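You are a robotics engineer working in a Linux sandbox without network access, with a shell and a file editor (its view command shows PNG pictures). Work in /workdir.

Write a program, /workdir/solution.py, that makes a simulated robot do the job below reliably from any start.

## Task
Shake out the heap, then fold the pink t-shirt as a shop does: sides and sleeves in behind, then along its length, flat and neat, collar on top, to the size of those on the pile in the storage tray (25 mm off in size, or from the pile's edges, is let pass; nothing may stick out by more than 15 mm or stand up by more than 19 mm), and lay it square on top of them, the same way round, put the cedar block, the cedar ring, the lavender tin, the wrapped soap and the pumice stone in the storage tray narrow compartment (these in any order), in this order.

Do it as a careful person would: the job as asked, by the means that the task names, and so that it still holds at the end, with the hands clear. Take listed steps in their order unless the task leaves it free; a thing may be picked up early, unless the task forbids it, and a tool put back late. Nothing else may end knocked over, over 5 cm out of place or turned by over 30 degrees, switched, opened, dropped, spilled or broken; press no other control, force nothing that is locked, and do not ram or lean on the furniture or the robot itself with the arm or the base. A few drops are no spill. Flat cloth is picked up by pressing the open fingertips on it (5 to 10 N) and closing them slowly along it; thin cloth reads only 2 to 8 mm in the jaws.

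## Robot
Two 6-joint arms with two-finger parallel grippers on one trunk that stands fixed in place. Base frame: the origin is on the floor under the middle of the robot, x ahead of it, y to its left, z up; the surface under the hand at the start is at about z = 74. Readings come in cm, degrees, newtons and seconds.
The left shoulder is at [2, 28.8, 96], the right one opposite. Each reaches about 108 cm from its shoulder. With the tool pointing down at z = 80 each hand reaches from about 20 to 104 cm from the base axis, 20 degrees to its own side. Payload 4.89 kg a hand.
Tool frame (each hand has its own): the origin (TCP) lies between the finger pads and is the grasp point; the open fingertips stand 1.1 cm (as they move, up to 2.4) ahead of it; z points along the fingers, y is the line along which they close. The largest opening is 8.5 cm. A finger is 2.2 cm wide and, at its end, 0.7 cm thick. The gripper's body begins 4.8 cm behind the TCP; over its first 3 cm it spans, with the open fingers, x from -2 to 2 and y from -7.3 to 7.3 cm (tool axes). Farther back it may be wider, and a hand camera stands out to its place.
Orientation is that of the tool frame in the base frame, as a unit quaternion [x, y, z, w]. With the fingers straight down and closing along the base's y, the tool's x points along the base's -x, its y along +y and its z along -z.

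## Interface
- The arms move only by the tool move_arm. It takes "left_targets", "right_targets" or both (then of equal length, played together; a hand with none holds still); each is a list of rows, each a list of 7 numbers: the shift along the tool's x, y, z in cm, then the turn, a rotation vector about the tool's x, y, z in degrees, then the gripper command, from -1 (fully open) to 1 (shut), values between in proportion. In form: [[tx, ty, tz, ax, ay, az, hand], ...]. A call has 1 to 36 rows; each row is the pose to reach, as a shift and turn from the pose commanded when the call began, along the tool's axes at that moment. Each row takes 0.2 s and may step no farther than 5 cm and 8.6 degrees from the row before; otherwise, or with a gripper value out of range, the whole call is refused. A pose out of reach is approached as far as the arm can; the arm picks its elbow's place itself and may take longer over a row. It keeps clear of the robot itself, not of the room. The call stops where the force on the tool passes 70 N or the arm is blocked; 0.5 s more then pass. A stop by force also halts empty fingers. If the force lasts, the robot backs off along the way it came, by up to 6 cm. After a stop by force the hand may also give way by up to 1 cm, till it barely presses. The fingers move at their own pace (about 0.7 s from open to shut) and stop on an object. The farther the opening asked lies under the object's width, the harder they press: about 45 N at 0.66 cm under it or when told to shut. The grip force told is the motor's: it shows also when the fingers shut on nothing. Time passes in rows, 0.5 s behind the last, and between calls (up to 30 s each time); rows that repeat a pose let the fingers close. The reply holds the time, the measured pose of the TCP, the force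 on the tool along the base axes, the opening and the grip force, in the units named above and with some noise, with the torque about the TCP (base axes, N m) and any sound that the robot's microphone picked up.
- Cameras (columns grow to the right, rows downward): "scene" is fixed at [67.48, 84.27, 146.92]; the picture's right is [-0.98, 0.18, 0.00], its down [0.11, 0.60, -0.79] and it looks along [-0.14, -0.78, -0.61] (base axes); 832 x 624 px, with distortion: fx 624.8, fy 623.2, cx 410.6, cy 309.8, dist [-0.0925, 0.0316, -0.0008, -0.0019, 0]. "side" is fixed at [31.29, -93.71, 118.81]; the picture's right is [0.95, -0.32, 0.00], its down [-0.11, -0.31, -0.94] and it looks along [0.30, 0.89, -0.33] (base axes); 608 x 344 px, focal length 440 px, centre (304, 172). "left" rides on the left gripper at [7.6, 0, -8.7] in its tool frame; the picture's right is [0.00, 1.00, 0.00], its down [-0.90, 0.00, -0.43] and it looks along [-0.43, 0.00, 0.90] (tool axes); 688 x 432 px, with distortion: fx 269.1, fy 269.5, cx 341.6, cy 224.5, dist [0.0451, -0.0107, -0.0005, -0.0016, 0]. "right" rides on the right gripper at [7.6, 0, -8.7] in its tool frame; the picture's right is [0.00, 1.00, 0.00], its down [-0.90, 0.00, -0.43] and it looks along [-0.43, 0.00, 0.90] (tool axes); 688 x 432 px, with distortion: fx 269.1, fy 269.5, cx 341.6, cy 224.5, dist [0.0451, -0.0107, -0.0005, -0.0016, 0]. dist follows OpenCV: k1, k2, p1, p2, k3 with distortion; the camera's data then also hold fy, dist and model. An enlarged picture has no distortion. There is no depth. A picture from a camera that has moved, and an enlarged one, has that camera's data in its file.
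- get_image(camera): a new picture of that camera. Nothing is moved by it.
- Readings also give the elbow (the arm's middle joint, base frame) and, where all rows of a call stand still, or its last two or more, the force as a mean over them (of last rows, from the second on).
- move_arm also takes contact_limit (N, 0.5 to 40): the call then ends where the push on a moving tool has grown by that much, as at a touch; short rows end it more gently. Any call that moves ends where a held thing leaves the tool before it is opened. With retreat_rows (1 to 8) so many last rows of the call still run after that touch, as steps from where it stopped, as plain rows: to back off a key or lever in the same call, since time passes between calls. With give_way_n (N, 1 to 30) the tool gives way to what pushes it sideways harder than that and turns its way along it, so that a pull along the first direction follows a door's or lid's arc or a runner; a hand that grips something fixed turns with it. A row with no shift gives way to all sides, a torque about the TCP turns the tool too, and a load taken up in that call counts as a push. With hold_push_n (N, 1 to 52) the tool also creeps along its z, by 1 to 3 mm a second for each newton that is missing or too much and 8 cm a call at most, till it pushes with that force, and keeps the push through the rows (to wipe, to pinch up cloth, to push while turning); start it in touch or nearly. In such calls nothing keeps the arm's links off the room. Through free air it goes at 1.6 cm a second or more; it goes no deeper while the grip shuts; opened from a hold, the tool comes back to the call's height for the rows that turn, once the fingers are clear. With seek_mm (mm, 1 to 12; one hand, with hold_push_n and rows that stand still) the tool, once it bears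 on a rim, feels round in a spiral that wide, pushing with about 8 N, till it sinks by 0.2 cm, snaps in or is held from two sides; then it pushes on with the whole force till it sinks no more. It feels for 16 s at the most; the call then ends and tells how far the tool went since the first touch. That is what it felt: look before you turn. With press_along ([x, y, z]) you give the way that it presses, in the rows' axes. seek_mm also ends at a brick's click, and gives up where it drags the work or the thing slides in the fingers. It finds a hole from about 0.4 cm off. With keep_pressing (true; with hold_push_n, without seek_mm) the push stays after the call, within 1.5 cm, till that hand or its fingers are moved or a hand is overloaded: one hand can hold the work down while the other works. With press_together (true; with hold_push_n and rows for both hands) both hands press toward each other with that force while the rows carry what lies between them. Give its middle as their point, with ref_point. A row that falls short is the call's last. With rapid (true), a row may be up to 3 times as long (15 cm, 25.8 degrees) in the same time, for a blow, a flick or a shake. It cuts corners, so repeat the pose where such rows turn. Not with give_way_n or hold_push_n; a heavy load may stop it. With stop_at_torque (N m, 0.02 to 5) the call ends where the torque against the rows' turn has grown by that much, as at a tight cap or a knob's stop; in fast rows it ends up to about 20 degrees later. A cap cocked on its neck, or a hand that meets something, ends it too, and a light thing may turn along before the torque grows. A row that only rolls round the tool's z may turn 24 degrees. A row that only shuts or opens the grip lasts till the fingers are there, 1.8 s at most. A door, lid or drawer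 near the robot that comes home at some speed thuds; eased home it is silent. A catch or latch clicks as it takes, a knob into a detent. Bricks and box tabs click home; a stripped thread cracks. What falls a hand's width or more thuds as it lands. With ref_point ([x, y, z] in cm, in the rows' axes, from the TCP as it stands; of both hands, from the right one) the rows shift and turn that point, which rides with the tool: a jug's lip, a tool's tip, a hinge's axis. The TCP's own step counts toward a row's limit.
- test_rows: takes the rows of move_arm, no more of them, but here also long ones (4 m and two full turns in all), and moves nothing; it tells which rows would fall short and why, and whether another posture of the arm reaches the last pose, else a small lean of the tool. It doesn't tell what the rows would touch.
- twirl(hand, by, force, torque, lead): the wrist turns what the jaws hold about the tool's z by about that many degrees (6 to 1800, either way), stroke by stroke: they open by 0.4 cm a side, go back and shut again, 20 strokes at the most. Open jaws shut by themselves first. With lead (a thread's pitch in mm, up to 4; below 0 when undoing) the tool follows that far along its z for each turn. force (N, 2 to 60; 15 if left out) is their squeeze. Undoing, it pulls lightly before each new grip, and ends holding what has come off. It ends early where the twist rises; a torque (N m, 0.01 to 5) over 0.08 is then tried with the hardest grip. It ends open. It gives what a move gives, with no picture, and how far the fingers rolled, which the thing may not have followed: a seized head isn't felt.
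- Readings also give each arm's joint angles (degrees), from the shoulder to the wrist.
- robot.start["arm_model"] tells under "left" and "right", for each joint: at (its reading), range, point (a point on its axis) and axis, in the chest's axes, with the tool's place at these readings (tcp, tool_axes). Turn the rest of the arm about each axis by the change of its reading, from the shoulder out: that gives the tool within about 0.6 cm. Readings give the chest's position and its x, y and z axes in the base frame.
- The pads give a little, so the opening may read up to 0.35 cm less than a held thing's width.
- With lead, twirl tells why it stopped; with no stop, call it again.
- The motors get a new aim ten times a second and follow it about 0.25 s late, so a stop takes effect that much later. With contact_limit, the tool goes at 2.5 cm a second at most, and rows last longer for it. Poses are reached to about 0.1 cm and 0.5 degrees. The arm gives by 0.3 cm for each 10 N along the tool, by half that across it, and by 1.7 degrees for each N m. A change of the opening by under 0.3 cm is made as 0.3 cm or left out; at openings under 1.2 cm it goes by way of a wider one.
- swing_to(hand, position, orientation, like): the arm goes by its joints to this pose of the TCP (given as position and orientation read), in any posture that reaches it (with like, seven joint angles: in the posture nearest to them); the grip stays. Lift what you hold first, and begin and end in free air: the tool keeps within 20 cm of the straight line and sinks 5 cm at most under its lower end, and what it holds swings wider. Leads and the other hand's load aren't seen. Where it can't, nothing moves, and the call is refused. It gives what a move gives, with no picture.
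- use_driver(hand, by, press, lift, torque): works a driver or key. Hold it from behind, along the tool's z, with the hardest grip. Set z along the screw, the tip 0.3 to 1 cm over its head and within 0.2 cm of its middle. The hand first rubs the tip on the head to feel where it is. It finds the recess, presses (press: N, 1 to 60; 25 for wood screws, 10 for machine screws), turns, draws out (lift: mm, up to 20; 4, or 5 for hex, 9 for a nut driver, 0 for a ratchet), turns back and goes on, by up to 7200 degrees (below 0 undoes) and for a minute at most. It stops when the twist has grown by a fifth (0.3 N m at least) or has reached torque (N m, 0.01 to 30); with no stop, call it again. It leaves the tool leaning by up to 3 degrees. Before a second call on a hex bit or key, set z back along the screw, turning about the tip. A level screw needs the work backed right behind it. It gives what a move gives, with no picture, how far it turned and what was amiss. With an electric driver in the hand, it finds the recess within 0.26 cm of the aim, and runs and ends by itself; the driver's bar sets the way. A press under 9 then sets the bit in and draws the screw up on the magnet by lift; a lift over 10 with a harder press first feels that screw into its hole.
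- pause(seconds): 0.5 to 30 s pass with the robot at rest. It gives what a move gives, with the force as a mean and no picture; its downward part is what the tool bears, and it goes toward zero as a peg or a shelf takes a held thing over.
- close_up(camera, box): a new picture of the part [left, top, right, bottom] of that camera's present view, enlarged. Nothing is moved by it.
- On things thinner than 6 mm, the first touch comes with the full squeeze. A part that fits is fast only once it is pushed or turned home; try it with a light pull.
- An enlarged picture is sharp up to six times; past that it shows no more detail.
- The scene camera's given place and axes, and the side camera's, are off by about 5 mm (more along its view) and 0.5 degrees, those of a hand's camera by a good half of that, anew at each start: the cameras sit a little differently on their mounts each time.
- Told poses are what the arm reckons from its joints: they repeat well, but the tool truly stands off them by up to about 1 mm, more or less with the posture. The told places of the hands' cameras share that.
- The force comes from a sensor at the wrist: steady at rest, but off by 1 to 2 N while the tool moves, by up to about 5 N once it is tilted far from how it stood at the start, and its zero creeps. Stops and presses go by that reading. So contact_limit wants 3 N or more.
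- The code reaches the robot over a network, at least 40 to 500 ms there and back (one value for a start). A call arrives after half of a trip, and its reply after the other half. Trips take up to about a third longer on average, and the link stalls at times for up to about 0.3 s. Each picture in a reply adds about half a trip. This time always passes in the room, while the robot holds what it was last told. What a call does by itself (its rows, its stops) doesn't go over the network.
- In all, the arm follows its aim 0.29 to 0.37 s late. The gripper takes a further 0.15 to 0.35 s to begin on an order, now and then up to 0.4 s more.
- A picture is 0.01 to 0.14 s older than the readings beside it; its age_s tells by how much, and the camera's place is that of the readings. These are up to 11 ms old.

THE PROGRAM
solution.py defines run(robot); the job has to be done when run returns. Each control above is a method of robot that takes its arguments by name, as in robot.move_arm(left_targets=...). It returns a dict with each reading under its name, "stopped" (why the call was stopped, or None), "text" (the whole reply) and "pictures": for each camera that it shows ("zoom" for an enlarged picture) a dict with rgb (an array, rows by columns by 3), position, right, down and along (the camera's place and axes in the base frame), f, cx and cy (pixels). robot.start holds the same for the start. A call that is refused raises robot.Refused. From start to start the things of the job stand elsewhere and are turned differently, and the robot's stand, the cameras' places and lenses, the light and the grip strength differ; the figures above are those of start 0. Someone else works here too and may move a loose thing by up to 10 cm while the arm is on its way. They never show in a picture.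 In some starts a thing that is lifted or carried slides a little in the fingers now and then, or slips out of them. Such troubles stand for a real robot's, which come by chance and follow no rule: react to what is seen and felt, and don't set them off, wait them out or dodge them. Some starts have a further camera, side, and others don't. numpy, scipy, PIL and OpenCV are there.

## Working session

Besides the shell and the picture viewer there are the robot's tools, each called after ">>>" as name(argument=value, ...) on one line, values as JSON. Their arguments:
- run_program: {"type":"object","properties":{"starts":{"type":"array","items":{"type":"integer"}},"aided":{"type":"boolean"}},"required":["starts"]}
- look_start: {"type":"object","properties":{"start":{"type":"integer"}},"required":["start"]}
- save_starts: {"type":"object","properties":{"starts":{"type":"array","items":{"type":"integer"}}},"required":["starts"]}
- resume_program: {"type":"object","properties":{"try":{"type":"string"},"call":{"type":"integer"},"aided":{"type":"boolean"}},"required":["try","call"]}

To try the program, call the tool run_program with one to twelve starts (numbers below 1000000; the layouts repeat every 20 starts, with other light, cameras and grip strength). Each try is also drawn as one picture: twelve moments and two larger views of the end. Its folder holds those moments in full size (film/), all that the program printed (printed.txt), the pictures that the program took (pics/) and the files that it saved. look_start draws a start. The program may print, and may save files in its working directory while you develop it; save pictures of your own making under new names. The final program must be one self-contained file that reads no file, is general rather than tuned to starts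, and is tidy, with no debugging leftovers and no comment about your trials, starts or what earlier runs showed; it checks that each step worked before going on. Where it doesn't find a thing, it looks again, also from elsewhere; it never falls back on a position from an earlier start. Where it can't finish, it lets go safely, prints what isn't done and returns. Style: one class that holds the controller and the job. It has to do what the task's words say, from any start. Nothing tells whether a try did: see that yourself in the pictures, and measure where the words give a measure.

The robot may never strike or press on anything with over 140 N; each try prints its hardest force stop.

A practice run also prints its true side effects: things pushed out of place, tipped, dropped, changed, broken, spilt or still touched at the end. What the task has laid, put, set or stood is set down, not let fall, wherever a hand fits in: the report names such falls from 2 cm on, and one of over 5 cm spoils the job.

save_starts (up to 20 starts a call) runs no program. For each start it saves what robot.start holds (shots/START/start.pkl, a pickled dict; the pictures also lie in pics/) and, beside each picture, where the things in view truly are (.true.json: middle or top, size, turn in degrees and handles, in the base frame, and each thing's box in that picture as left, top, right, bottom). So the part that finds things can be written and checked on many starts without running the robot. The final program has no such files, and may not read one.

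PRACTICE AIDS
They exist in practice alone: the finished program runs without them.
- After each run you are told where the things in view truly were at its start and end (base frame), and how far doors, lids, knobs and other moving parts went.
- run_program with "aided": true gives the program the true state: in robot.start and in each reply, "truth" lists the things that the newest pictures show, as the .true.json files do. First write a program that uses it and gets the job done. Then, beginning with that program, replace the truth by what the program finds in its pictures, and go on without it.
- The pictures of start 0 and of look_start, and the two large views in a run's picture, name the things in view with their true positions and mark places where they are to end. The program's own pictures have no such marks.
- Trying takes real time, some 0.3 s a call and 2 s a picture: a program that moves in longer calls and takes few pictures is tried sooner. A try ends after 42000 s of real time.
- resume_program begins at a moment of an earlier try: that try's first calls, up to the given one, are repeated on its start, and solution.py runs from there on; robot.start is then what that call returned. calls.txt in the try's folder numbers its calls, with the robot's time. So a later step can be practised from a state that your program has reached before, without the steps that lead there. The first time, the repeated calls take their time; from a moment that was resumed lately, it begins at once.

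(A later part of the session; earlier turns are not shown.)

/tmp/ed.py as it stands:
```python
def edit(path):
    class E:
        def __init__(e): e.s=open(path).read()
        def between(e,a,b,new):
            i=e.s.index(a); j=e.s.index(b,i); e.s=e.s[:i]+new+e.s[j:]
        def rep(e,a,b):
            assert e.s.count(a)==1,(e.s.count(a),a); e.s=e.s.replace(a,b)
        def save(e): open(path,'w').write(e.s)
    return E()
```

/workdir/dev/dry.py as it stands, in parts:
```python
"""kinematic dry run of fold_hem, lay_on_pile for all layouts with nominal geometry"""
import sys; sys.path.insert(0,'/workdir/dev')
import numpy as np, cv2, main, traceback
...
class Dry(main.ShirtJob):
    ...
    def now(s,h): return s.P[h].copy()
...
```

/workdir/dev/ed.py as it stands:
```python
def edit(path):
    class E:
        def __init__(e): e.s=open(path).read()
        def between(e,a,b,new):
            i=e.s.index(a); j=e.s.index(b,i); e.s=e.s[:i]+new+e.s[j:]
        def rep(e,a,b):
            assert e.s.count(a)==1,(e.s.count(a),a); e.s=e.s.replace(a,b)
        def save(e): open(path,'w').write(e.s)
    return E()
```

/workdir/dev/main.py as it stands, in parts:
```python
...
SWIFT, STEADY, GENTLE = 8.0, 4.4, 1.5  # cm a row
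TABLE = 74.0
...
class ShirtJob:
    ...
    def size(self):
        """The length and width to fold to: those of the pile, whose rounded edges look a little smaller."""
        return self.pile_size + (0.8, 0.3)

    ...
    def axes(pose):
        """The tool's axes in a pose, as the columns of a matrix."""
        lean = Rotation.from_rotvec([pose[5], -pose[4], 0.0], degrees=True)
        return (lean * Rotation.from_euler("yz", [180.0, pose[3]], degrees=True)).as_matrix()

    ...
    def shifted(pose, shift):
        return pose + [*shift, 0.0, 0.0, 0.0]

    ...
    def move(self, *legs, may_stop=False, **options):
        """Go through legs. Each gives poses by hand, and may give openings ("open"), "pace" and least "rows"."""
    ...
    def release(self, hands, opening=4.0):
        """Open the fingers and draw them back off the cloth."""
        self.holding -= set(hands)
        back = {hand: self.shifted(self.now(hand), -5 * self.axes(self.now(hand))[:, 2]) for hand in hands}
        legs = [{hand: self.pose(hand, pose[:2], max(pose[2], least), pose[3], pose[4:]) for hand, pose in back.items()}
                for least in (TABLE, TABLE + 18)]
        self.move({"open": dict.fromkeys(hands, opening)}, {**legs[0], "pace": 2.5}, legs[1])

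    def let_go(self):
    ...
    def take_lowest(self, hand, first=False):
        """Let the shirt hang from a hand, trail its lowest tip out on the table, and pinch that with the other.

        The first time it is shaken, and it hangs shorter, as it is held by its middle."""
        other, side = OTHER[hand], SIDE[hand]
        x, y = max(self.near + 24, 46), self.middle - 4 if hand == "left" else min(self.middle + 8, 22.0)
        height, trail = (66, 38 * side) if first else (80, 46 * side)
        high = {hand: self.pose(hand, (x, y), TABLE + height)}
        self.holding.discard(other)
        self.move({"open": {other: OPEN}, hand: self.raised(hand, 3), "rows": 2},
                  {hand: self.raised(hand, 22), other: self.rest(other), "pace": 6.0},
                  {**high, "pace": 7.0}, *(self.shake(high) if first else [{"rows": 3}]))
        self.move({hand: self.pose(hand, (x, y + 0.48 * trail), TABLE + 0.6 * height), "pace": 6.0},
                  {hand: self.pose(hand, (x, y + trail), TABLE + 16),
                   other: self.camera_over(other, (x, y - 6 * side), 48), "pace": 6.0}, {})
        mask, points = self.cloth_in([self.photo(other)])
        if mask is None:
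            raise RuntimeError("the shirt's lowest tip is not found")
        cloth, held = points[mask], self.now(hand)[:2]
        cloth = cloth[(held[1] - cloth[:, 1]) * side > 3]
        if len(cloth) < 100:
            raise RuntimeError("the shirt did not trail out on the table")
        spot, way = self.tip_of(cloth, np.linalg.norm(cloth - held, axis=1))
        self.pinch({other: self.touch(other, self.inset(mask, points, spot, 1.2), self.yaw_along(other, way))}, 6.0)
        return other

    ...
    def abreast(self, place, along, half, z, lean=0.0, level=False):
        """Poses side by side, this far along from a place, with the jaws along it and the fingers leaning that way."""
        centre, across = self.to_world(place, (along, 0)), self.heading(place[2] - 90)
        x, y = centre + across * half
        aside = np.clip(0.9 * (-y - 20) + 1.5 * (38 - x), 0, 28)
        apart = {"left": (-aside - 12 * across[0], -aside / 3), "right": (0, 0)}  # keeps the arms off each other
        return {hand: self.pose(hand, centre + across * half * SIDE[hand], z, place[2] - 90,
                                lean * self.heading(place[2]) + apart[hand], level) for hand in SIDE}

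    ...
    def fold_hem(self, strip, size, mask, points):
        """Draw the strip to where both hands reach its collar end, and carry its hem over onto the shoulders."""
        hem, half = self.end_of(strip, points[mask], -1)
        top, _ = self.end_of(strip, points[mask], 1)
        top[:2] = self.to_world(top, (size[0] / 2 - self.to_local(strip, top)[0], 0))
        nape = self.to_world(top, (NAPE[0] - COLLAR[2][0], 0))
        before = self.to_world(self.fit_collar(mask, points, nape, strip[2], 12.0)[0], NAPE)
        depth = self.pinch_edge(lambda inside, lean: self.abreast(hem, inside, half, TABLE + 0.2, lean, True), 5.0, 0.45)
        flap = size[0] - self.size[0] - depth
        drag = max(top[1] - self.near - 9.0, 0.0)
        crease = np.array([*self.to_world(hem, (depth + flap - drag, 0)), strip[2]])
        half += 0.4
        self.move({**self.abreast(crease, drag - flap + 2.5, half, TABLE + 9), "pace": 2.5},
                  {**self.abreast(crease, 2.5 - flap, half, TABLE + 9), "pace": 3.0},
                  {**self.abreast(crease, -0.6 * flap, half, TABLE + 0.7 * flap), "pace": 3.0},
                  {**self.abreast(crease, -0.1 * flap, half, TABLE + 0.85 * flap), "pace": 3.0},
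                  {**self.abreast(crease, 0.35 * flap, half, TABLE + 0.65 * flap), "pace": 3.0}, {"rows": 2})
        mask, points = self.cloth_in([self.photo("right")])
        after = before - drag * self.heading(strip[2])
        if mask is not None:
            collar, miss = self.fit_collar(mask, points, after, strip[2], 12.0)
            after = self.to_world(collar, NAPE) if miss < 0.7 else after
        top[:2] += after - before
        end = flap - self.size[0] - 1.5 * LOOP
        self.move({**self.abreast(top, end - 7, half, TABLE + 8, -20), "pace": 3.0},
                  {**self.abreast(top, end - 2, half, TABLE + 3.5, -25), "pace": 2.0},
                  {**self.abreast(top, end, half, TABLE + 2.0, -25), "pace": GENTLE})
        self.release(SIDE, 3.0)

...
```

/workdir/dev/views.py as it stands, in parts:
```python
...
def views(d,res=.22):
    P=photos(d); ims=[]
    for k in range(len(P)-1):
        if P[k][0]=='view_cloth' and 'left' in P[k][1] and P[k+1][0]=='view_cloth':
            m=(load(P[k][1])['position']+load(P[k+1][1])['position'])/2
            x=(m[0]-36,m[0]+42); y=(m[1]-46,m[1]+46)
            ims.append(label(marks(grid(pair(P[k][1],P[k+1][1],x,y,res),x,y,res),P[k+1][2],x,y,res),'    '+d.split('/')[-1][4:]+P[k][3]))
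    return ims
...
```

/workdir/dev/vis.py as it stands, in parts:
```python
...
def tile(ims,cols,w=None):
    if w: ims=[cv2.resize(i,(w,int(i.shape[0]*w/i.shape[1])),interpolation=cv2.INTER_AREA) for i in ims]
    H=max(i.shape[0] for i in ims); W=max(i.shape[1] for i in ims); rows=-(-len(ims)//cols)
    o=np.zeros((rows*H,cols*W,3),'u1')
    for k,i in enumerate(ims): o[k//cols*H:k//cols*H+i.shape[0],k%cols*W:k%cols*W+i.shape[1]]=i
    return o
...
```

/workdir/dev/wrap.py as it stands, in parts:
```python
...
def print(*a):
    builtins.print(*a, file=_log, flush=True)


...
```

```bash
cd /workdir; cat > /tmp/e1.py <<'E'
import sys; sys.path.insert(0,'/workdir/dev')
from ed import edit
e=edit('/workdir/dev/main.py')
e.rep("""        back = {hand: self.shifted(self.now(hand), -5 * self.axes(self.now(hand))[:, 2]) for hand in hands}
        legs = [{hand: self.pose(hand, pose[:2], max(pose[2], least), pose[3], pose[4:]) for hand, pose in back.items()}
                for least in (TABLE, TABLE + 18)]
        self.move({"open": dict.fromkeys(hands, opening)}, {**legs[0], "pace": 2.5}, legs[1])
""","""        back = {hand: self.shifted(self.now(hand), -5 * self.axes(self.now(hand))[:, 2]) for hand in hands}
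        legs = [{hand: self.pose(hand, pose[:2], max(pose[2], least), pose[3], pose[4:] * (1, lean))
                 for hand, pose in back.items()} for least, lean in ((TABLE, 0.6), (TABLE + 18, 0.0))]
        self.move({"open": dict.fromkeys(hands, opening)}, {**legs[0], "pace": 2.5}, legs[1])
""")
e.rep("""        drag = max(top[1] - self.near - 9.0, 0.0)
""","""        drag = max(top[1] - max(self.near + 9.0, self.tray_edge + self.size[0] + 3.5), 0.0)
""")
e.rep("""        self.move({**self.abreast(top, end - 7, half, TABLE + 8, -20), "pace": 3.0},
                  {**self.abreast(top, end - 2, half, TABLE + 3.5, -25), "pace": 2.0},
                  {**self.abreast(top, end, half, TABLE + 2.0, -25), "pace": GENTLE})
""","""        lean = np.interp(top[1] - self.near, (9, 14), (-25, -15))
        self.move({**self.abreast(top, end - 7, half, TABLE + 8, lean + 5), "pace": 3.0},
                  {**self.abreast(top, end - 2, half, TABLE + 3.5, lean), "pace": 2.0},
                  {**self.abreast(top, end, half, TABLE + 2.0, lean), "pace": GENTLE})
""")
e.rep("""        aside = np.clip(0.9 * (-y - 20) + 1.5 * (38 - x), 0, 28)
""","""        aside = np.clip(0.9 * (-y - 20) + 1.5 * (38 - x) + 0.25 * max(lean * across[1] * -1, 0), 0, 28)
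""")
e.save()
E
python3 /tmp/e1.py; python3 dev/dry.py
```

```text
0 (23, 55) pile [ 47. -45.  -2.] tip 32 crease-tray 13.4 side lean 13
1 (18, 60) pile [ 43. -37.  -6.] tip 30 crease-tray 3.0 side lean 23
2 (28, 50) pile [ 53. -51.   1.] tip 37 crease-tray 25.8 side lean 24
3 (28, 60) pile [ 53. -40.   2.] tip 37 crease-tray 13.4 side lean 12
4 (28, 50) pile [ 53. -50.   0.] tip 37 crease-tray 24.8 side lean 23
5 (23, 55) pile [ 48. -44.   1.] tip 32 crease-tray 13.9 side lean 12
6 (28, 60) pile [ 54. -38.  -6.] tip 37 crease-tray 11.0 side lean 12
7 (23, 45) pile [ 47. -55.  -1.] tip 32 crease-tray 23.7 side lean 26
8 (28, 50) pile [ 52. -50.  -1.] tip 37 crease-tray 23.7 side lean 23
9 (28, 60) pile [ 53. -39.   2.] tip 37 crease-tray 12.7 side lean 12
10 (23, 55) pile [ 48. -45.   2.] tip 32 crease-tray 14.5 side lean 12
11 (23, 60) pile [ 46. -40.   1.] tip 32 crease-tray 9.4 side lean 12
12 (28, 50) pile [ 53. -48.  -2.] tip 37 crease-tray 21.4 side lean 20
13 (23, 50) pile [ 47. -49.   4.] tip 32 crease-tray 17.2 side lean 15
14 (23, 65) pile [ 47. -35.  -1.] tip 32 crease-tray 4.4 side lean 12
15 (28, 65) pile [ 52. -35.   2.] tip 37 crease-tray 9.0 side lean 12
16 (23, 65) pile [ 48. -35.   3.] tip 32 crease-tray 4.3 side lean 12
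17 (23, 55) pile [ 47. -45.   3.] tip 32 crease-tray 14.0 side lean 12
18 (28, 60) pile [ 52. -37.   3.] tip 37 crease-tray 10.3 side lean 12
19 (23, 45) pile [ 47. -52.   2.] tip 32 crease-tray 21.1 side lean 19
```

```bash
cd /workdir; sed -i 's/after = self.to_world(collar, NAPE) if miss < 0.7 else after/after = self.to_world(collar, NAPE) if miss < 0.45 else after/' dev/main.py; cat dev/main.py dev/wrap.py dev/x6.py > solution.py; for p in "2 19" "16 9"; do for s in $p; do (timeout 500 python3 dev/mock.py $s > /tmp/m$s.txt 2>&1 ) & done; wait; done; for s in 2 19 16 9; do echo == $s; cat /tmp/m$s.txt;  grep -n "folding\|Error" /tmp/mock$s/log.txt | head -5; done
```

```text
== 2
shirt True
layout 2 clock 275 real 32
time 275.39999999999986
== 19
shirt True
layout 19 clock 278 real 34
time 277.99999999999983
== 16
   !! call 60 row 8: arms gap 1.2
   !! call 61 row 0: arms gap 0.6
   !! call 62 row 7: arms gap 3.0
   !! call 63 row 0: arms gap 2.6
   !! call 64 row 7: arms gap 3.0
   !! call 65 row 0: arms gap 2.6
   !! call 66 row 7: arms gap 3.0
shirt True
layout 16 clock 279 real 34
time 279.09999999999997
== 9
   !! call 19 row 4: arms gap 1.4
   !! call 20 row 0: arms gap 1.4
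   !! call 21 row 0: arms gap 1.4
   !! call 60 row 8: arms gap 2.1
   !! call 61 row 0: arms gap 2.3
shirt True
layout 9 clock 274 real 37
time 273.69999999999976
```

```bash
cd /workdir; grep -E "#(1[5-9]|2[0-2]|6[01]) n" /tmp/mock9/log.txt | cut -c1-200;  grep -E "#(6[01]) n" /tmp/mock16/log.txt | cut -c1-200
```

```text
   2s c30.3 #15 n9   | r [55.1 7.4 74.4 90.0 0.0 -0.0] e0.0 F[0.0 0.0 0.0] w6.0 g0 
   2s c37.6 #16 n14 {hold_push_n:9}  | r [55.1 7.4 74.0 90.0 0.0 -0.0] e1.1 F[0.0 0.0 0.0] w0.5 g40 
   3s c41.9 #17 n19   | l [48.0 68.8 116.0 -90.0 -0.0 -0.0] e0.0 F[0.0 0.0 0.0] w8.5 g0 | r [52.0 22.0 140.0 90.0 27.8 27.3] e0.0 F[0.0 0.0 0.0] w0.5 g40 
   4s c45.6 #18 n16   | l [52.0 20.4 110.8 -90.0 -0.0 -0.0] e0.0 F[0.0 0.0 0.0] w8.5 g0 | r [52.0 -16.0 90.0 90.0 0.0 -0.0] e0.0 F[0.0 0.0 0.0] w0.5 g40 
   5s c48.3 #19 n10   | l [52.0 -4.8 73.9 -67.8 -0.0 -0.0] e0.0 F[0.0 0.0 0.0] w6.0 g0 
   5s c55.6 #20 n14 {hold_push_n:9}  | l [52.0 -4.8 74.0 -67.8 -0.0 -0.0] e0.6 F[-0.0 -0.0 0.0] w0.5 g40 
   6s c60.1 #21 n20   | l [52.0 19.8 154.0 -90.0 32.4 -6.0] e0.0 F[0.0 0.0 0.0] w0.5 g40 | r [48.0 -21.2 116.0 90.0 0.0 -0.0] e0.0 F[0.0 0.0 0.0] w8.5 g0 
   7s c63.8 #22 n16   | l [52.0 65.8 90.0 -90.0 0.0 -0.0] e0.0 F[0.0 0.0 0.0] w0.5 g40 | r [52.0 21.4 110.8 90.0 0.0 -0.0] e0.0 F[0.0 0.0 0.0] w8.5 g0 
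   24s c197.6 #60 n10   | l [68.8 31.7 92.0 -0.8 -12.0 -0.0] e0.0 F[0.0 0.0 0.0] w8.5 g0 | r [38.7 32.1 92.0 -0.8 0.0 -0.0] e0.0 F[0.0 0.0 0.0] w8.5 g0 
   24s c199.5 #61 n7   | l [68.8 33.4 73.7 -0.8 -12.1 -4.6] e0.0 F[0.0 0.0 0.0] w8.0 g0 | r [38.7 33.8 73.7 -0.8 -0.1 -4.6] e0.0 F[0.0 0.0 0.0] w8.0 g0 
   23s c199.0 #60 n10   | l [65.3 28.6 92.0 -0.7 -12.0 -0.0] e0.0 F[0.0 0.0 0.0] w8.5 g0 | r [32.7 29.0 92.0 -0.7 -0.0 -0.0] e0.0 F[0.0 0.0 0.0] w8.5 g0 
   23s c200.9 #61 n7   | l [65.3 30.4 73.7 -0.7 -12.1 -4.6] e0.0 F[0.0 0.0 0.0] w8.0 g0 | r [32.7 30.7 73.7 -0.7 -0.1 -4.6] e0.0 F[0.0 0.0 0.0] w8.0 g0 
```

```bash
cd /workdir; sed -i 's/{hand: self.pose(hand, (x, y + trail), TABLE + 16),/{hand: self.pose(hand, (x, y + trail), TABLE + 16, lean=(0, -20 * side)),/' dev/main.py; cat dev/main.py dev/wrap.py dev/x6.py > solution.py; for p in "9 19" ; do for s in $p; do (timeout 500 python3 dev/mock.py $s > /tmp/m$s.txt 2>&1 ) & done; wait; done; for s in 9 19; do echo == $s; cat /tmp/m$s.txt;  grep -n "folding\|Error" /tmp/mock$s/log.txt | head -5; done
```

```text
== 9
   !! call 60 row 8: arms gap 1.9
   !! call 61 row 0: arms gap 2.4
shirt True
layout 9 clock 275 real 30
time 274.8999999999998
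== 19
shirt True
layout 19 clock 278 real 30
time 277.59999999999985
```

>>> run_program(starts=[21,35,22,39,36,29], aided=true)

```text
start 21: the program ran to its end; ended at 370 s after 150 calls; force stops 0; side effects: pink tee is still touched; picture: runs/014_start21/film.png
truly, at the start (base frame, cm): pink t-shirt middle [42.7, 12.7, 78.4], its own corners (two of the hem, then the upper outer ends) [[33.3, 12.0, 74.3], [43.7, 14.6, 74.2], [34.6, 0.2, 75.2], [35.8, 18.7, 74.1]], the middle of its top edge [53.6, 9.6, 74.4], 12% lying open; cedar block middle [77.1, -23.0, 75.9], turned -94.0 degrees; storage tray narrow compartment top [45.6, -16.1, 74.5], turned -96.0 degrees; cedar ring middle [81.8, -38.7, 75.7], turned -102.0 degrees; lavender tin middle [83.1, -28.8, 76.0], turned -102.0 degrees; wrapped soap middle [75.7, -32.9, 75.9], turned -94.0 degrees; pumice stone middle [74.4, -42.8, 76.2], turned -94.0 degrees; clothes tub middle [61.7, 39.1, 78.5], turned -112.0 degrees; small board middle [79.1, -33.3, 74.4], turned -98.0 degrees; folded pink t-shirt middle [43.2, -37.3, 77.4], turned -96.0 degrees; folded pink t-shirt middle [43.9, -37.8, 75.4], turned -97.0 degrees; storage tray middle [43.7, -33.0, 75.5], turned -96.0 degrees
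truly, at the end (base frame, cm): pink t-shirt middle [45.3, 30.3, 74.4], its own corners (two of the hem, then the upper outer ends) [[25.2, -3.9, 77.5], [57.5, -3.6, 76.5], [78.0, 47.8, 74.6], [37.7, 47.8, 75.1]], the middle of its top edge [42.8, 60.8, 73.4], 83% lying open; cedar block middle [77.1, -23.0, 75.9], turned -94.0 degrees; storage tray narrow compartment top [45.6, -16.1, 74.5], turned -96.0 degrees; cedar ring middle [81.8, -38.7, 75.7], turned -102.0 degrees; lavender tin middle [83.1, -28.8, 76.0], turned -102.0 degrees; wrapped soap middle [75.7, -32.9, 75.9], turned -94.0 degrees; pumice stone middle [74.4, -42.8, 76.2], turned -94.0 degrees; storage tray middle [43.7, -33.0, 75.5], turned -96.0 degrees; folded pink t-shirt middle [43.9, -37.8, 75.4], turned -97.0 degrees; folded pink t-shirt middle [43.2, -37.3, 77.4], turned -96.0 degrees
EXC Enough('take_lowest')
layout 6 clock 369 real 9272

start 35: the program ran to its end; ended at 319 s after 161 calls; force stops 0; side effects: none; picture: runs/014_start35/film.png
truly, at the start (base frame, cm): pink t-shirt middle [52.7, 17.8, 78.4], its own corners (two of the hem, then the upper outer ends) [[43.3, 17.0, 74.3], [53.7, 19.6, 74.2], [44.6, 5.2, 75.2], [45.8, 23.7, 74.1]], the middle of its top edge [63.6, 14.6, 74.4], 12% lying open; cedar block middle [80.4, -14.7, 75.9], turned -58.0 degrees; storage tray narrow compartment top [51.0, -13.8, 74.5], turned -88.0 degrees; cedar ring middle [93.5, -24.7, 75.7], turned -66.0 degrees; lavender tin middle [88.7, -15.9, 76.0], turned -66.0 degrees; wrapped soap middle [85.1, -23.5, 75.9], turned -58.0 degrees; pumice stone middle [89.8, -32.3, 76.2], turned -58.0 degrees; folded pink t-shirt middle [51.5, -35.1, 77.4], turned -88.0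 degrees; folded pink t-shirt middle [52.2, -34.7, 75.4], turned -89.0 degrees; storage tray middle [51.5, -30.8, 75.5], turned -88.0 degrees; clothes tub middle [62.3, 46.3, 78.5], turned -89.0 degrees
truly, at the end (base frame, cm): pink t-shirt middle [54.1, 30.0, 74.5], its own corners (two of the hem, then the upper outer ends) [[64.3, 12.6, 75.5], [31.2, 8.9, 74.5], [43.1, 45.6, 74.1], [87.5, 45.2, 75.3]], the middle of its top edge [52.8, 59.4, 74.2], 75% lying open; cedar block middle [80.4, -14.7, 75.9], turned -58.0 degrees; storage tray narrow compartment top [51.0, -13.8, 74.5], turned -88.0 degrees; cedar ring middle [93.5, -24.7, 75.7], turned -66.0 degrees; lavender tin middle [88.7, -15.9, 76.0], turned -66.0 degrees; wrapped soap middle [85.1, -23.5, 75.9], turned -58.0 degrees; pumice stone middle [89.8, -32.3, 76.2], turned -58.0 degrees
EXC Enough('lay_flat')
layout 16 clock 318 real 8167

start 22: the program ran to its end; ended at 260 s after 125 calls; force stops 0; side effects: pink tee is still touched; picture: runs/014_start22/film.png
truly, at the start (base frame, cm): pink t-shirt middle [54.3, -1.8, 78.4], its own corners (two of the hem, then the upper outer ends) [[63.7, -1.0, 74.3], [53.3, -3.6, 74.2], [62.4, 10.8, 75.2], [61.2, -7.7, 74.1]], the middle of its top edge [43.4, 1.4, 74.4], 12% lying open; cedar block middle [80.0, -32.5, 75.9], turned -71.0 degrees; storage tray narrow compartment top [52.7, -29.9, 74.5], turned -90.0 degrees; cedar ring middle [90.5, -45.2, 75.7], turned -79.0 degrees; lavender tin middle [87.9, -35.6, 76.0], turned -79.0 degrees; wrapped soap middle [82.6, -42.2, 75.9], turned -71.0 degrees; pumice stone middle [85.2, -51.8, 76.2], turned -71.0 degrees; folded pink t-shirt middle [52.8, -51.2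, 77.4], turned -89.0 degrees; folded pink t-shirt middle [53.6, -50.9, 75.4], turned -90.0 degrees; storage tray middle [52.9, -46.9, 75.5], turned -90.0 degrees
truly, at the end (base frame, cm): pink t-shirt middle [67.8, 6.5, 74.9], its own corners (two of the hem, then the upper outer ends) [[38.0, 16.2, 74.7], [57.3, -23.6, 74.2], [76.0, -20.7, 75.7], [74.9, 46.0, 75.2]], the middle of its top edge [59.2, 11.8, 75.1], 50% lying open; cedar block middle [80.0, -32.5, 75.9], turned -71.0 degrees; storage tray narrow compartment top [52.7, -29.9, 74.5], turned -90.0 degrees; cedar ring middle [90.5, -45.2, 75.7], turned -79.0 degrees; lavender tin middle [87.9, -35.6, 76.0], turned -79.0 degrees; wrapped soap middle [82.6, -42.2, 75.9], turned -71.0 degrees; pumice stone middle [85.2, -51.8, 76.2], turned -71.0 degrees
EXC Enough('take_lowest')
layout 11 clock 260 real 7077

start 39: the program ran to its end; ended at 315 s after 169 calls; force stops 0; side effects: none; picture: runs/014_start39/film.png
truly, at the start (base frame, cm): pink t-shirt middle [49.3, -6.8, 78.4], its own corners (two of the hem, then the upper outer ends) [[58.7, -6.0, 74.3], [48.3, -8.6, 74.2], [57.4, 5.8, 75.2], [56.2, -12.7, 74.1]], the middle of its top edge [38.4, -3.6, 74.4], 12% lying open; cedar block middle [74.1, -36.0, 75.9], turned -86.0 degrees; storage tray narrow compartment top [46.3, -30.5, 74.5], turned -89.0 degrees; cedar ring middle [80.9, -51.0, 75.7], turned -94.0 degrees; lavender tin middle [80.9, -41.0, 76.0], turned -94.0 degrees; wrapped soap middle [74.1, -46.0, 75.9], turned -86.0 degrees; pumice stone middle [74.1, -56.0, 76.2], turned -86.0 degrees; folded pink t-shirt middle [46.7, -51.8, 77.4], turned -88.0 degrees; folded pink t-shirt middle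 [47.4, -51.4, 75.4], turned -89.0 degrees; storage tray middle [46.7, -47.5, 75.5], turned -89.0 degrees; clothes tub middle [61.8, 23.3, 78.5], turned -100.0 degrees
truly, at the end (base frame, cm): pink t-shirt middle [60.4, 5.6, 75.2], its own corners (two of the hem, then the upper outer ends) [[36.3, 0.6, 74.2], [70.2, -21.6, 74.3], [71.7, -23.6, 76.0], [64.4, 43.0, 74.8]], the middle of its top edge [50.9, 8.2, 76.0], 36% lying open; cedar block middle [30.8, -30.8, 75.6], turned 3.0 degrees; storage tray narrow compartment top [46.2, -30.5, 74.5], turned -89.0 degrees; cedar ring middle [54.4, -30.7, 75.4], turned -89.0 degrees; lavender tin middle [61.1, -30.5, 75.7], turned -96.0 degrees; wrapped soap middle [39.0, -30.5, 75.6], turned 2.0 degrees; pumice stone middle [47.2, -30.1, 75.9], turned 2.0 degrees; folded pink t-shirt middle [46.6, -51.8, 77.4], turned -88.0 degrees
shirt False
missing []
layout 19 clock 314 real 4768

start 36: the program ran to its end; ended at 282 s after 122 calls; force stops 0; side effects: pink tee is still touched; picture: runs/014_start36/film.png
truly, at the start (base frame, cm): pink t-shirt middle [47.7, 17.7, 78.4], its own corners (two of the hem, then the upper outer ends) [[38.3, 17.0, 74.3], [48.7, 19.6, 74.2], [39.6, 5.2, 75.2], [40.8, 23.7, 74.1]], the middle of its top edge [58.6, 14.6, 74.4], 12% lying open; cedar block middle [74.1, -16.0, 75.9], turned -86.0 degrees; storage tray narrow compartment top [47.0, -14.1, 74.5], turned -88.0 degrees; cedar ring middle [80.9, -31.0, 75.7], turned -94.0 degrees; lavender tin middle [80.9, -21.0, 76.0], turned -94.0 degrees; wrapped soap middle [74.1, -26.0, 75.9], turned -86.0 degrees; pumice stone middle [74.1, -36.0, 76.2], turned -86.0 degrees; folded pink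 t-shirt middle [47.8, -35.4, 77.4], turned -87.0 degrees; storage tray middle [47.7, -31.1, 75.5], turned -88.0 degrees; folded pink t-shirt middle [48.5, -34.9, 75.4], turned -88.0 degrees; clothes tub middle [65.6, 46.8, 78.5], turned -84.0 degrees; small board middle [77.5, -26.0, 74.4], turned -90.0 degrees
truly, at the end (base frame, cm): pink t-shirt middle [47.3, 31.8, 74.6], its own corners (two of the hem, then the upper outer ends) [[60.7, 15.9, 76.3], [26.7, 0.4, 76.9], [39.3, 49.7, 74.1], [82.2, 45.1, 74.8]], the middle of its top edge [47.2, 60.2, 74.2], 67% lying open; cedar block middle [74.1, -16.0, 75.9], turned -86.0 degrees; storage tray narrow compartment top [47.0, -14.1, 74.5], turned -88.0 degrees; cedar ring middle [80.9, -31.0, 75.7], turned -94.0 degrees; lavender tin middle [80.9, -21.0, 76.0], turned -94.0 degrees; wrapped soap middle [74.1, -26.0, 75.9], turned -86.0 degrees; pumice stone middle [74.1, -36.0, 76.2], turned -86.0 degrees; storage tray middle [47.7, -31.1, 75.5], turned -88.0 degrees; folded pink t-shirt middle [48.5, -34.9, 75.4], turned -88.0 degrees; folded pink t-shirt middle [47.8, -35.4, 77.4], turned -87.0 degrees
EXC Enough('take_lowest')
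layout 1 clock 282 real 7330

start 29: the program ran to its end; ended at 309 s after 134 calls; force stops 0; side effects: pink tee is still touched; picture: runs/014_start29/film.png
truly, at the start (base frame, cm): pink t-shirt middle [54.3, 8.2, 78.4], its own corners (two of the hem, then the upper outer ends) [[63.7, 9.0, 74.3], [53.3, 6.4, 74.2], [62.4, 20.7, 75.2], [61.2, 2.3, 74.1]], the middle of its top edge [43.4, 11.4, 74.4], 12% lying open; cedar block middle [79.1, -21.0, 75.9], turned -86.0 degrees; storage tray narrow compartment top [52.7, -17.5, 74.5], turned -88.0 degrees; cedar ring middle [85.9, -36.0, 75.7], turned -94.0 degrees; lavender tin middle [85.9, -26.0, 76.0], turned -94.0 degrees; wrapped soap middle [79.1, -31.0, 75.9], turned -86.0 degrees; pumice stone middle [79.1, -41.0, 76.2], turned -86.0 degrees; folded pink t-shirt middle [53.2, -38.9, 77.4], turned -88.0 degrees; storage tray middle [53.2, -34.5, 75.5], turned -88.0 degrees; folded pink t-shirt middle [53.9, -38.4, 75.4], turned -89.0 degrees
truly, at the end (base frame, cm): pink t-shirt middle [61.2, 20.8, 74.7], its own corners (two of the hem, then the upper outer ends) [[40.9, 35.8, 74.3], [75.9, 60.2, 73.8], [35.8, 28.7, 74.6], [69.2, -7.8, 75.0]], the middle of its top edge [56.6, -3.4, 74.2], 51% lying open; cedar block middle [79.1, -21.0, 75.9], turned -86.0 degrees; storage tray narrow compartment top [52.7, -17.5, 74.5], turned -88.0 degrees; cedar ring middle [85.9, -36.0, 75.7], turned -94.0 degrees; lavender tin middle [85.9, -26.0, 76.0], turned -94.0 degrees; wrapped soap middle [79.1, -31.0, 75.9], turned -86.0 degrees; pumice stone middle [79.1, -41.0, 76.2], turned -86.0 degrees; folded pink t-shirt middle [53.2, -38.9, 77.4], turned -88.0 degrees
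EXC Enough('take_lowest')
layout 10 clock 309 real 8077
```

```bash
cd /workdir; for s in 21 35 22 39 36 29; do echo "== $s"; grep -E "^(> (grab_heap|grab_tip|take_lowest|lay_diagonal|lay_flat|fold_|let_go|view_cloth)|< (match_|neckline|stretch)|folding|   area)" runs/014_start$s/log.txt | sed -E 's/<\([0-9, ]+\)>//g' | cut -c1-110 | tr '\n' ';' | sed 's/> view_cloth () ;/\n/g; s/  */ /g'; echo; done
```

```text
== 21

 area 451.875; area 451.875;> grab_heap ([43.2 13.1]) ;> take_lowest (right) {first:True};> take_lowest (left) ;> take_lowest (right) ;> lay_diagonal () ;< stretch 74.8 ;
 area 1779.9375;< match_diagonal ([66.9 -4.8] [31.6 36.7] [24.1 19.9]) ; area 1779.9375;> lay_flat ([67.0 -4.9] [32.2 36.6]) ;< stretch 57.7 ;
 area 1646.4375; area 1646.4375;> grab_tip ( ) ;folding the shirt: the arm was stopped (stopped in row 6 (right hand): the held thing left the tool; the comma;> let_go () ;
 area 1645.9375; area 1645.9375;> grab_tip ( ) ;> take_lowest (right) ;> take_lowest (left) ;> lay_diagonal () ;< stretch 74.3 ;
 area 1863.125;< match_diagonal ([67.3 -5.6] [25.8 25.8] [22.4 7.8]) ; area 1863.125;> lay_flat ([67.2 -5.7] [26.0 26.1]) ;< stretch 55.3 ;
< match_flat ([42.6 -4.7 84.8] [45.1 -6.4 91.0]) ; area 2908.0;< neckline 0.023 ;> lay_flat ([63.2 -3.9] [64.5 52.1]) ;< stretch 60.1 ;
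 area 3011.0625; area 3011.0625;> grab_tip ( ) ;> take_lowest (right) ;
== 35

 area 444.9375; area 444.9375;> grab_heap ([52.9 17.2]) ;> take_lowest (right) {first:True};> take_lowest (left) ;> take_lowest (right) ;> lay_diagonal () ;< stretch 71.4 ;
 area 1900.6875; area 1900.6875;> grab_tip ( ) ;folding the shirt: the arm was stopped (stopped in row 7 (right hand): the held thing left the tool; the comma;> let_go () ;
 area 1901.125; area 1901.125;> grab_tip ( ) ;> take_lowest (right) ;> take_lowest (left) ;> lay_diagonal () ;< stretch 74.4 ;
 area 1914.875; area 1914.875;> grab_tip ( ) ;folding the shirt: the arm was stopped (stopped in row 6 (right hand): the held thing left the tool; the comma;> let_go () ;
 area 1914.5625; area 1914.5625;> grab_tip ( ) ;> take_lowest (right) ;> take_lowest (left) ;> lay_diagonal () ;< stretch 70.4 ;
 area 2009.5625;< match_diagonal ([78.3 -4.4] [39.5 23.7] [39.1 5.3]) ; area 2009.5625;> lay_flat ([78.0 -4.4] [39.8 23.6]) ;< stretch 49.9 ;
< match_flat ([51.6 2.4 88.0] [53.5 -5.2 90.1]) ; area 2693.9375;< neckline 0.003 ;> lay_flat ([69.5 6.4] [73.8 53.1]) ;
== 22

 area 414.6875; area 414.6875;> grab_heap ([53.7 -0.3]) ;> take_lowest (right) {first:True};> take_lowest (left) ;> take_lowest (right) ;> lay_diagonal () ;< stretch 69.0 ;
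 area 1109.5625; area 1109.5625;> grab_tip ( ) ;> take_lowest (right) ;> take_lowest (left) ;> lay_diagonal () ;< stretch 74.6 ;
 area 1738.0625;< match_diagonal ([76.4 47.6] [40.5 7.0] [33.3 23.9]) ; area 1738.0625;> grab_tip ( left) ;> take_lowest (left) ;> lay_diagonal () ;< stretch 66.5 ;
 area 1844.375;< match_diagonal ([76.0 45.1] [45.2 -0.9] [38.3 16.1]) ; area 1844.375;> grab_tip ( left) ;> take_lowest (left) ;
== 39

 area 402.375; area 402.375;> grab_heap ([48.3 -5.3]) ;> take_lowest (right) {first:True};> take_lowest (left) ;> take_lowest (right) ;> lay_diagonal () ;< stretch 69.8 ;
 area 1249.25; area 1249.25;> grab_tip ( ) ;folding the shirt: the arm was stopped (stopped in row 6 (left hand): the held thing left the tool; the comman;> let_go () ;
 area 1248.75; area 1248.75;> grab_tip ( ) ;folding the shirt: the arm was stopped (stopped in row 7 (left hand): the held thing left the tool; the comman;> let_go () ;
 area 1248.75; area 1248.75;> grab_tip ( ) ;folding the shirt: the arm was stopped (stopped in row 7 (left hand): the held thing left the tool; the comman;> let_go () ;
== 36

 area 418.3125; area 418.3125;> grab_heap ([48.1 17.2]) ;> take_lowest (right) {first:True};> take_lowest (left) ;> take_lowest (right) ;> lay_diagonal () ;< stretch 71.0 ;
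 area 1742.1875;< match_diagonal ([71.1 -5.7] [39.2 26.6] [37.4 8.3]) ; area 1742.1875;> lay_flat ([71.5 -5.7] [39.5 26.6]) ;folding the shirt: a move was refused (the controller broke the call off; the robot may have moved);> let_go () ;
 area 970.75; area 970.75;> grab_tip ( ) ;> take_lowest (right) ;> take_lowest (left) ;> lay_diagonal () ;< stretch 74.7 ;
 area 2037.125;< match_diagonal ([70.6 -4.5] [29.8 29.9] [26.0 11.9]) ; area 2037.125;> lay_flat ([70.5 -4.4] [30.0 29.8]) ;< stretch 55.8 ;
 area 2387.625; area 2387.625;> grab_tip ( ) ;> take_lowest (right) ;
== 29

 area 404.1875; area 404.1875;> grab_heap ([53.9 9.7]) ;> take_lowest (right) {first:True};> take_lowest (left) ;> take_lowest (right) ;> lay_diagonal () ;< stretch 72.0 ;
 area 1933.6875; area 1933.6875;> grab_tip ( ) ;> take_lowest (left) ;> take_lowest (right) ;> lay_diagonal () ;< stretch 73.2 ;
 area 1845.6875; area 1845.6875;> grab_tip ( ) ;> take_lowest (left) ;> take_lowest (right) ;> lay_diagonal () ;< stretch 74.0 ;
 area 1813.75;< match_diagonal ([74.5 57.7] [42.5 13.0] [34.3 29.4]) ; area 1813.75;> grab_tip ( left) ;> take_lowest (left) ;
```

```bash
cd /workdir; python3 - <<'E'
import sys; sys.path.insert(0,'/workdir/dev')
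from views import *
for k,ss in enumerate([(21,35),(22,39),(36,29)]):
    ims=[]
    for s in ss:
        v=views(f'runs/014_start{s}',res=.27); print(s,len(v)); ims+=v[1:]
    save(f'/workdir/dev/v{k}.png',tile(ims,5))
E
```

```text
21 7
35 7
22 4
39 4
36 5
29 4
```

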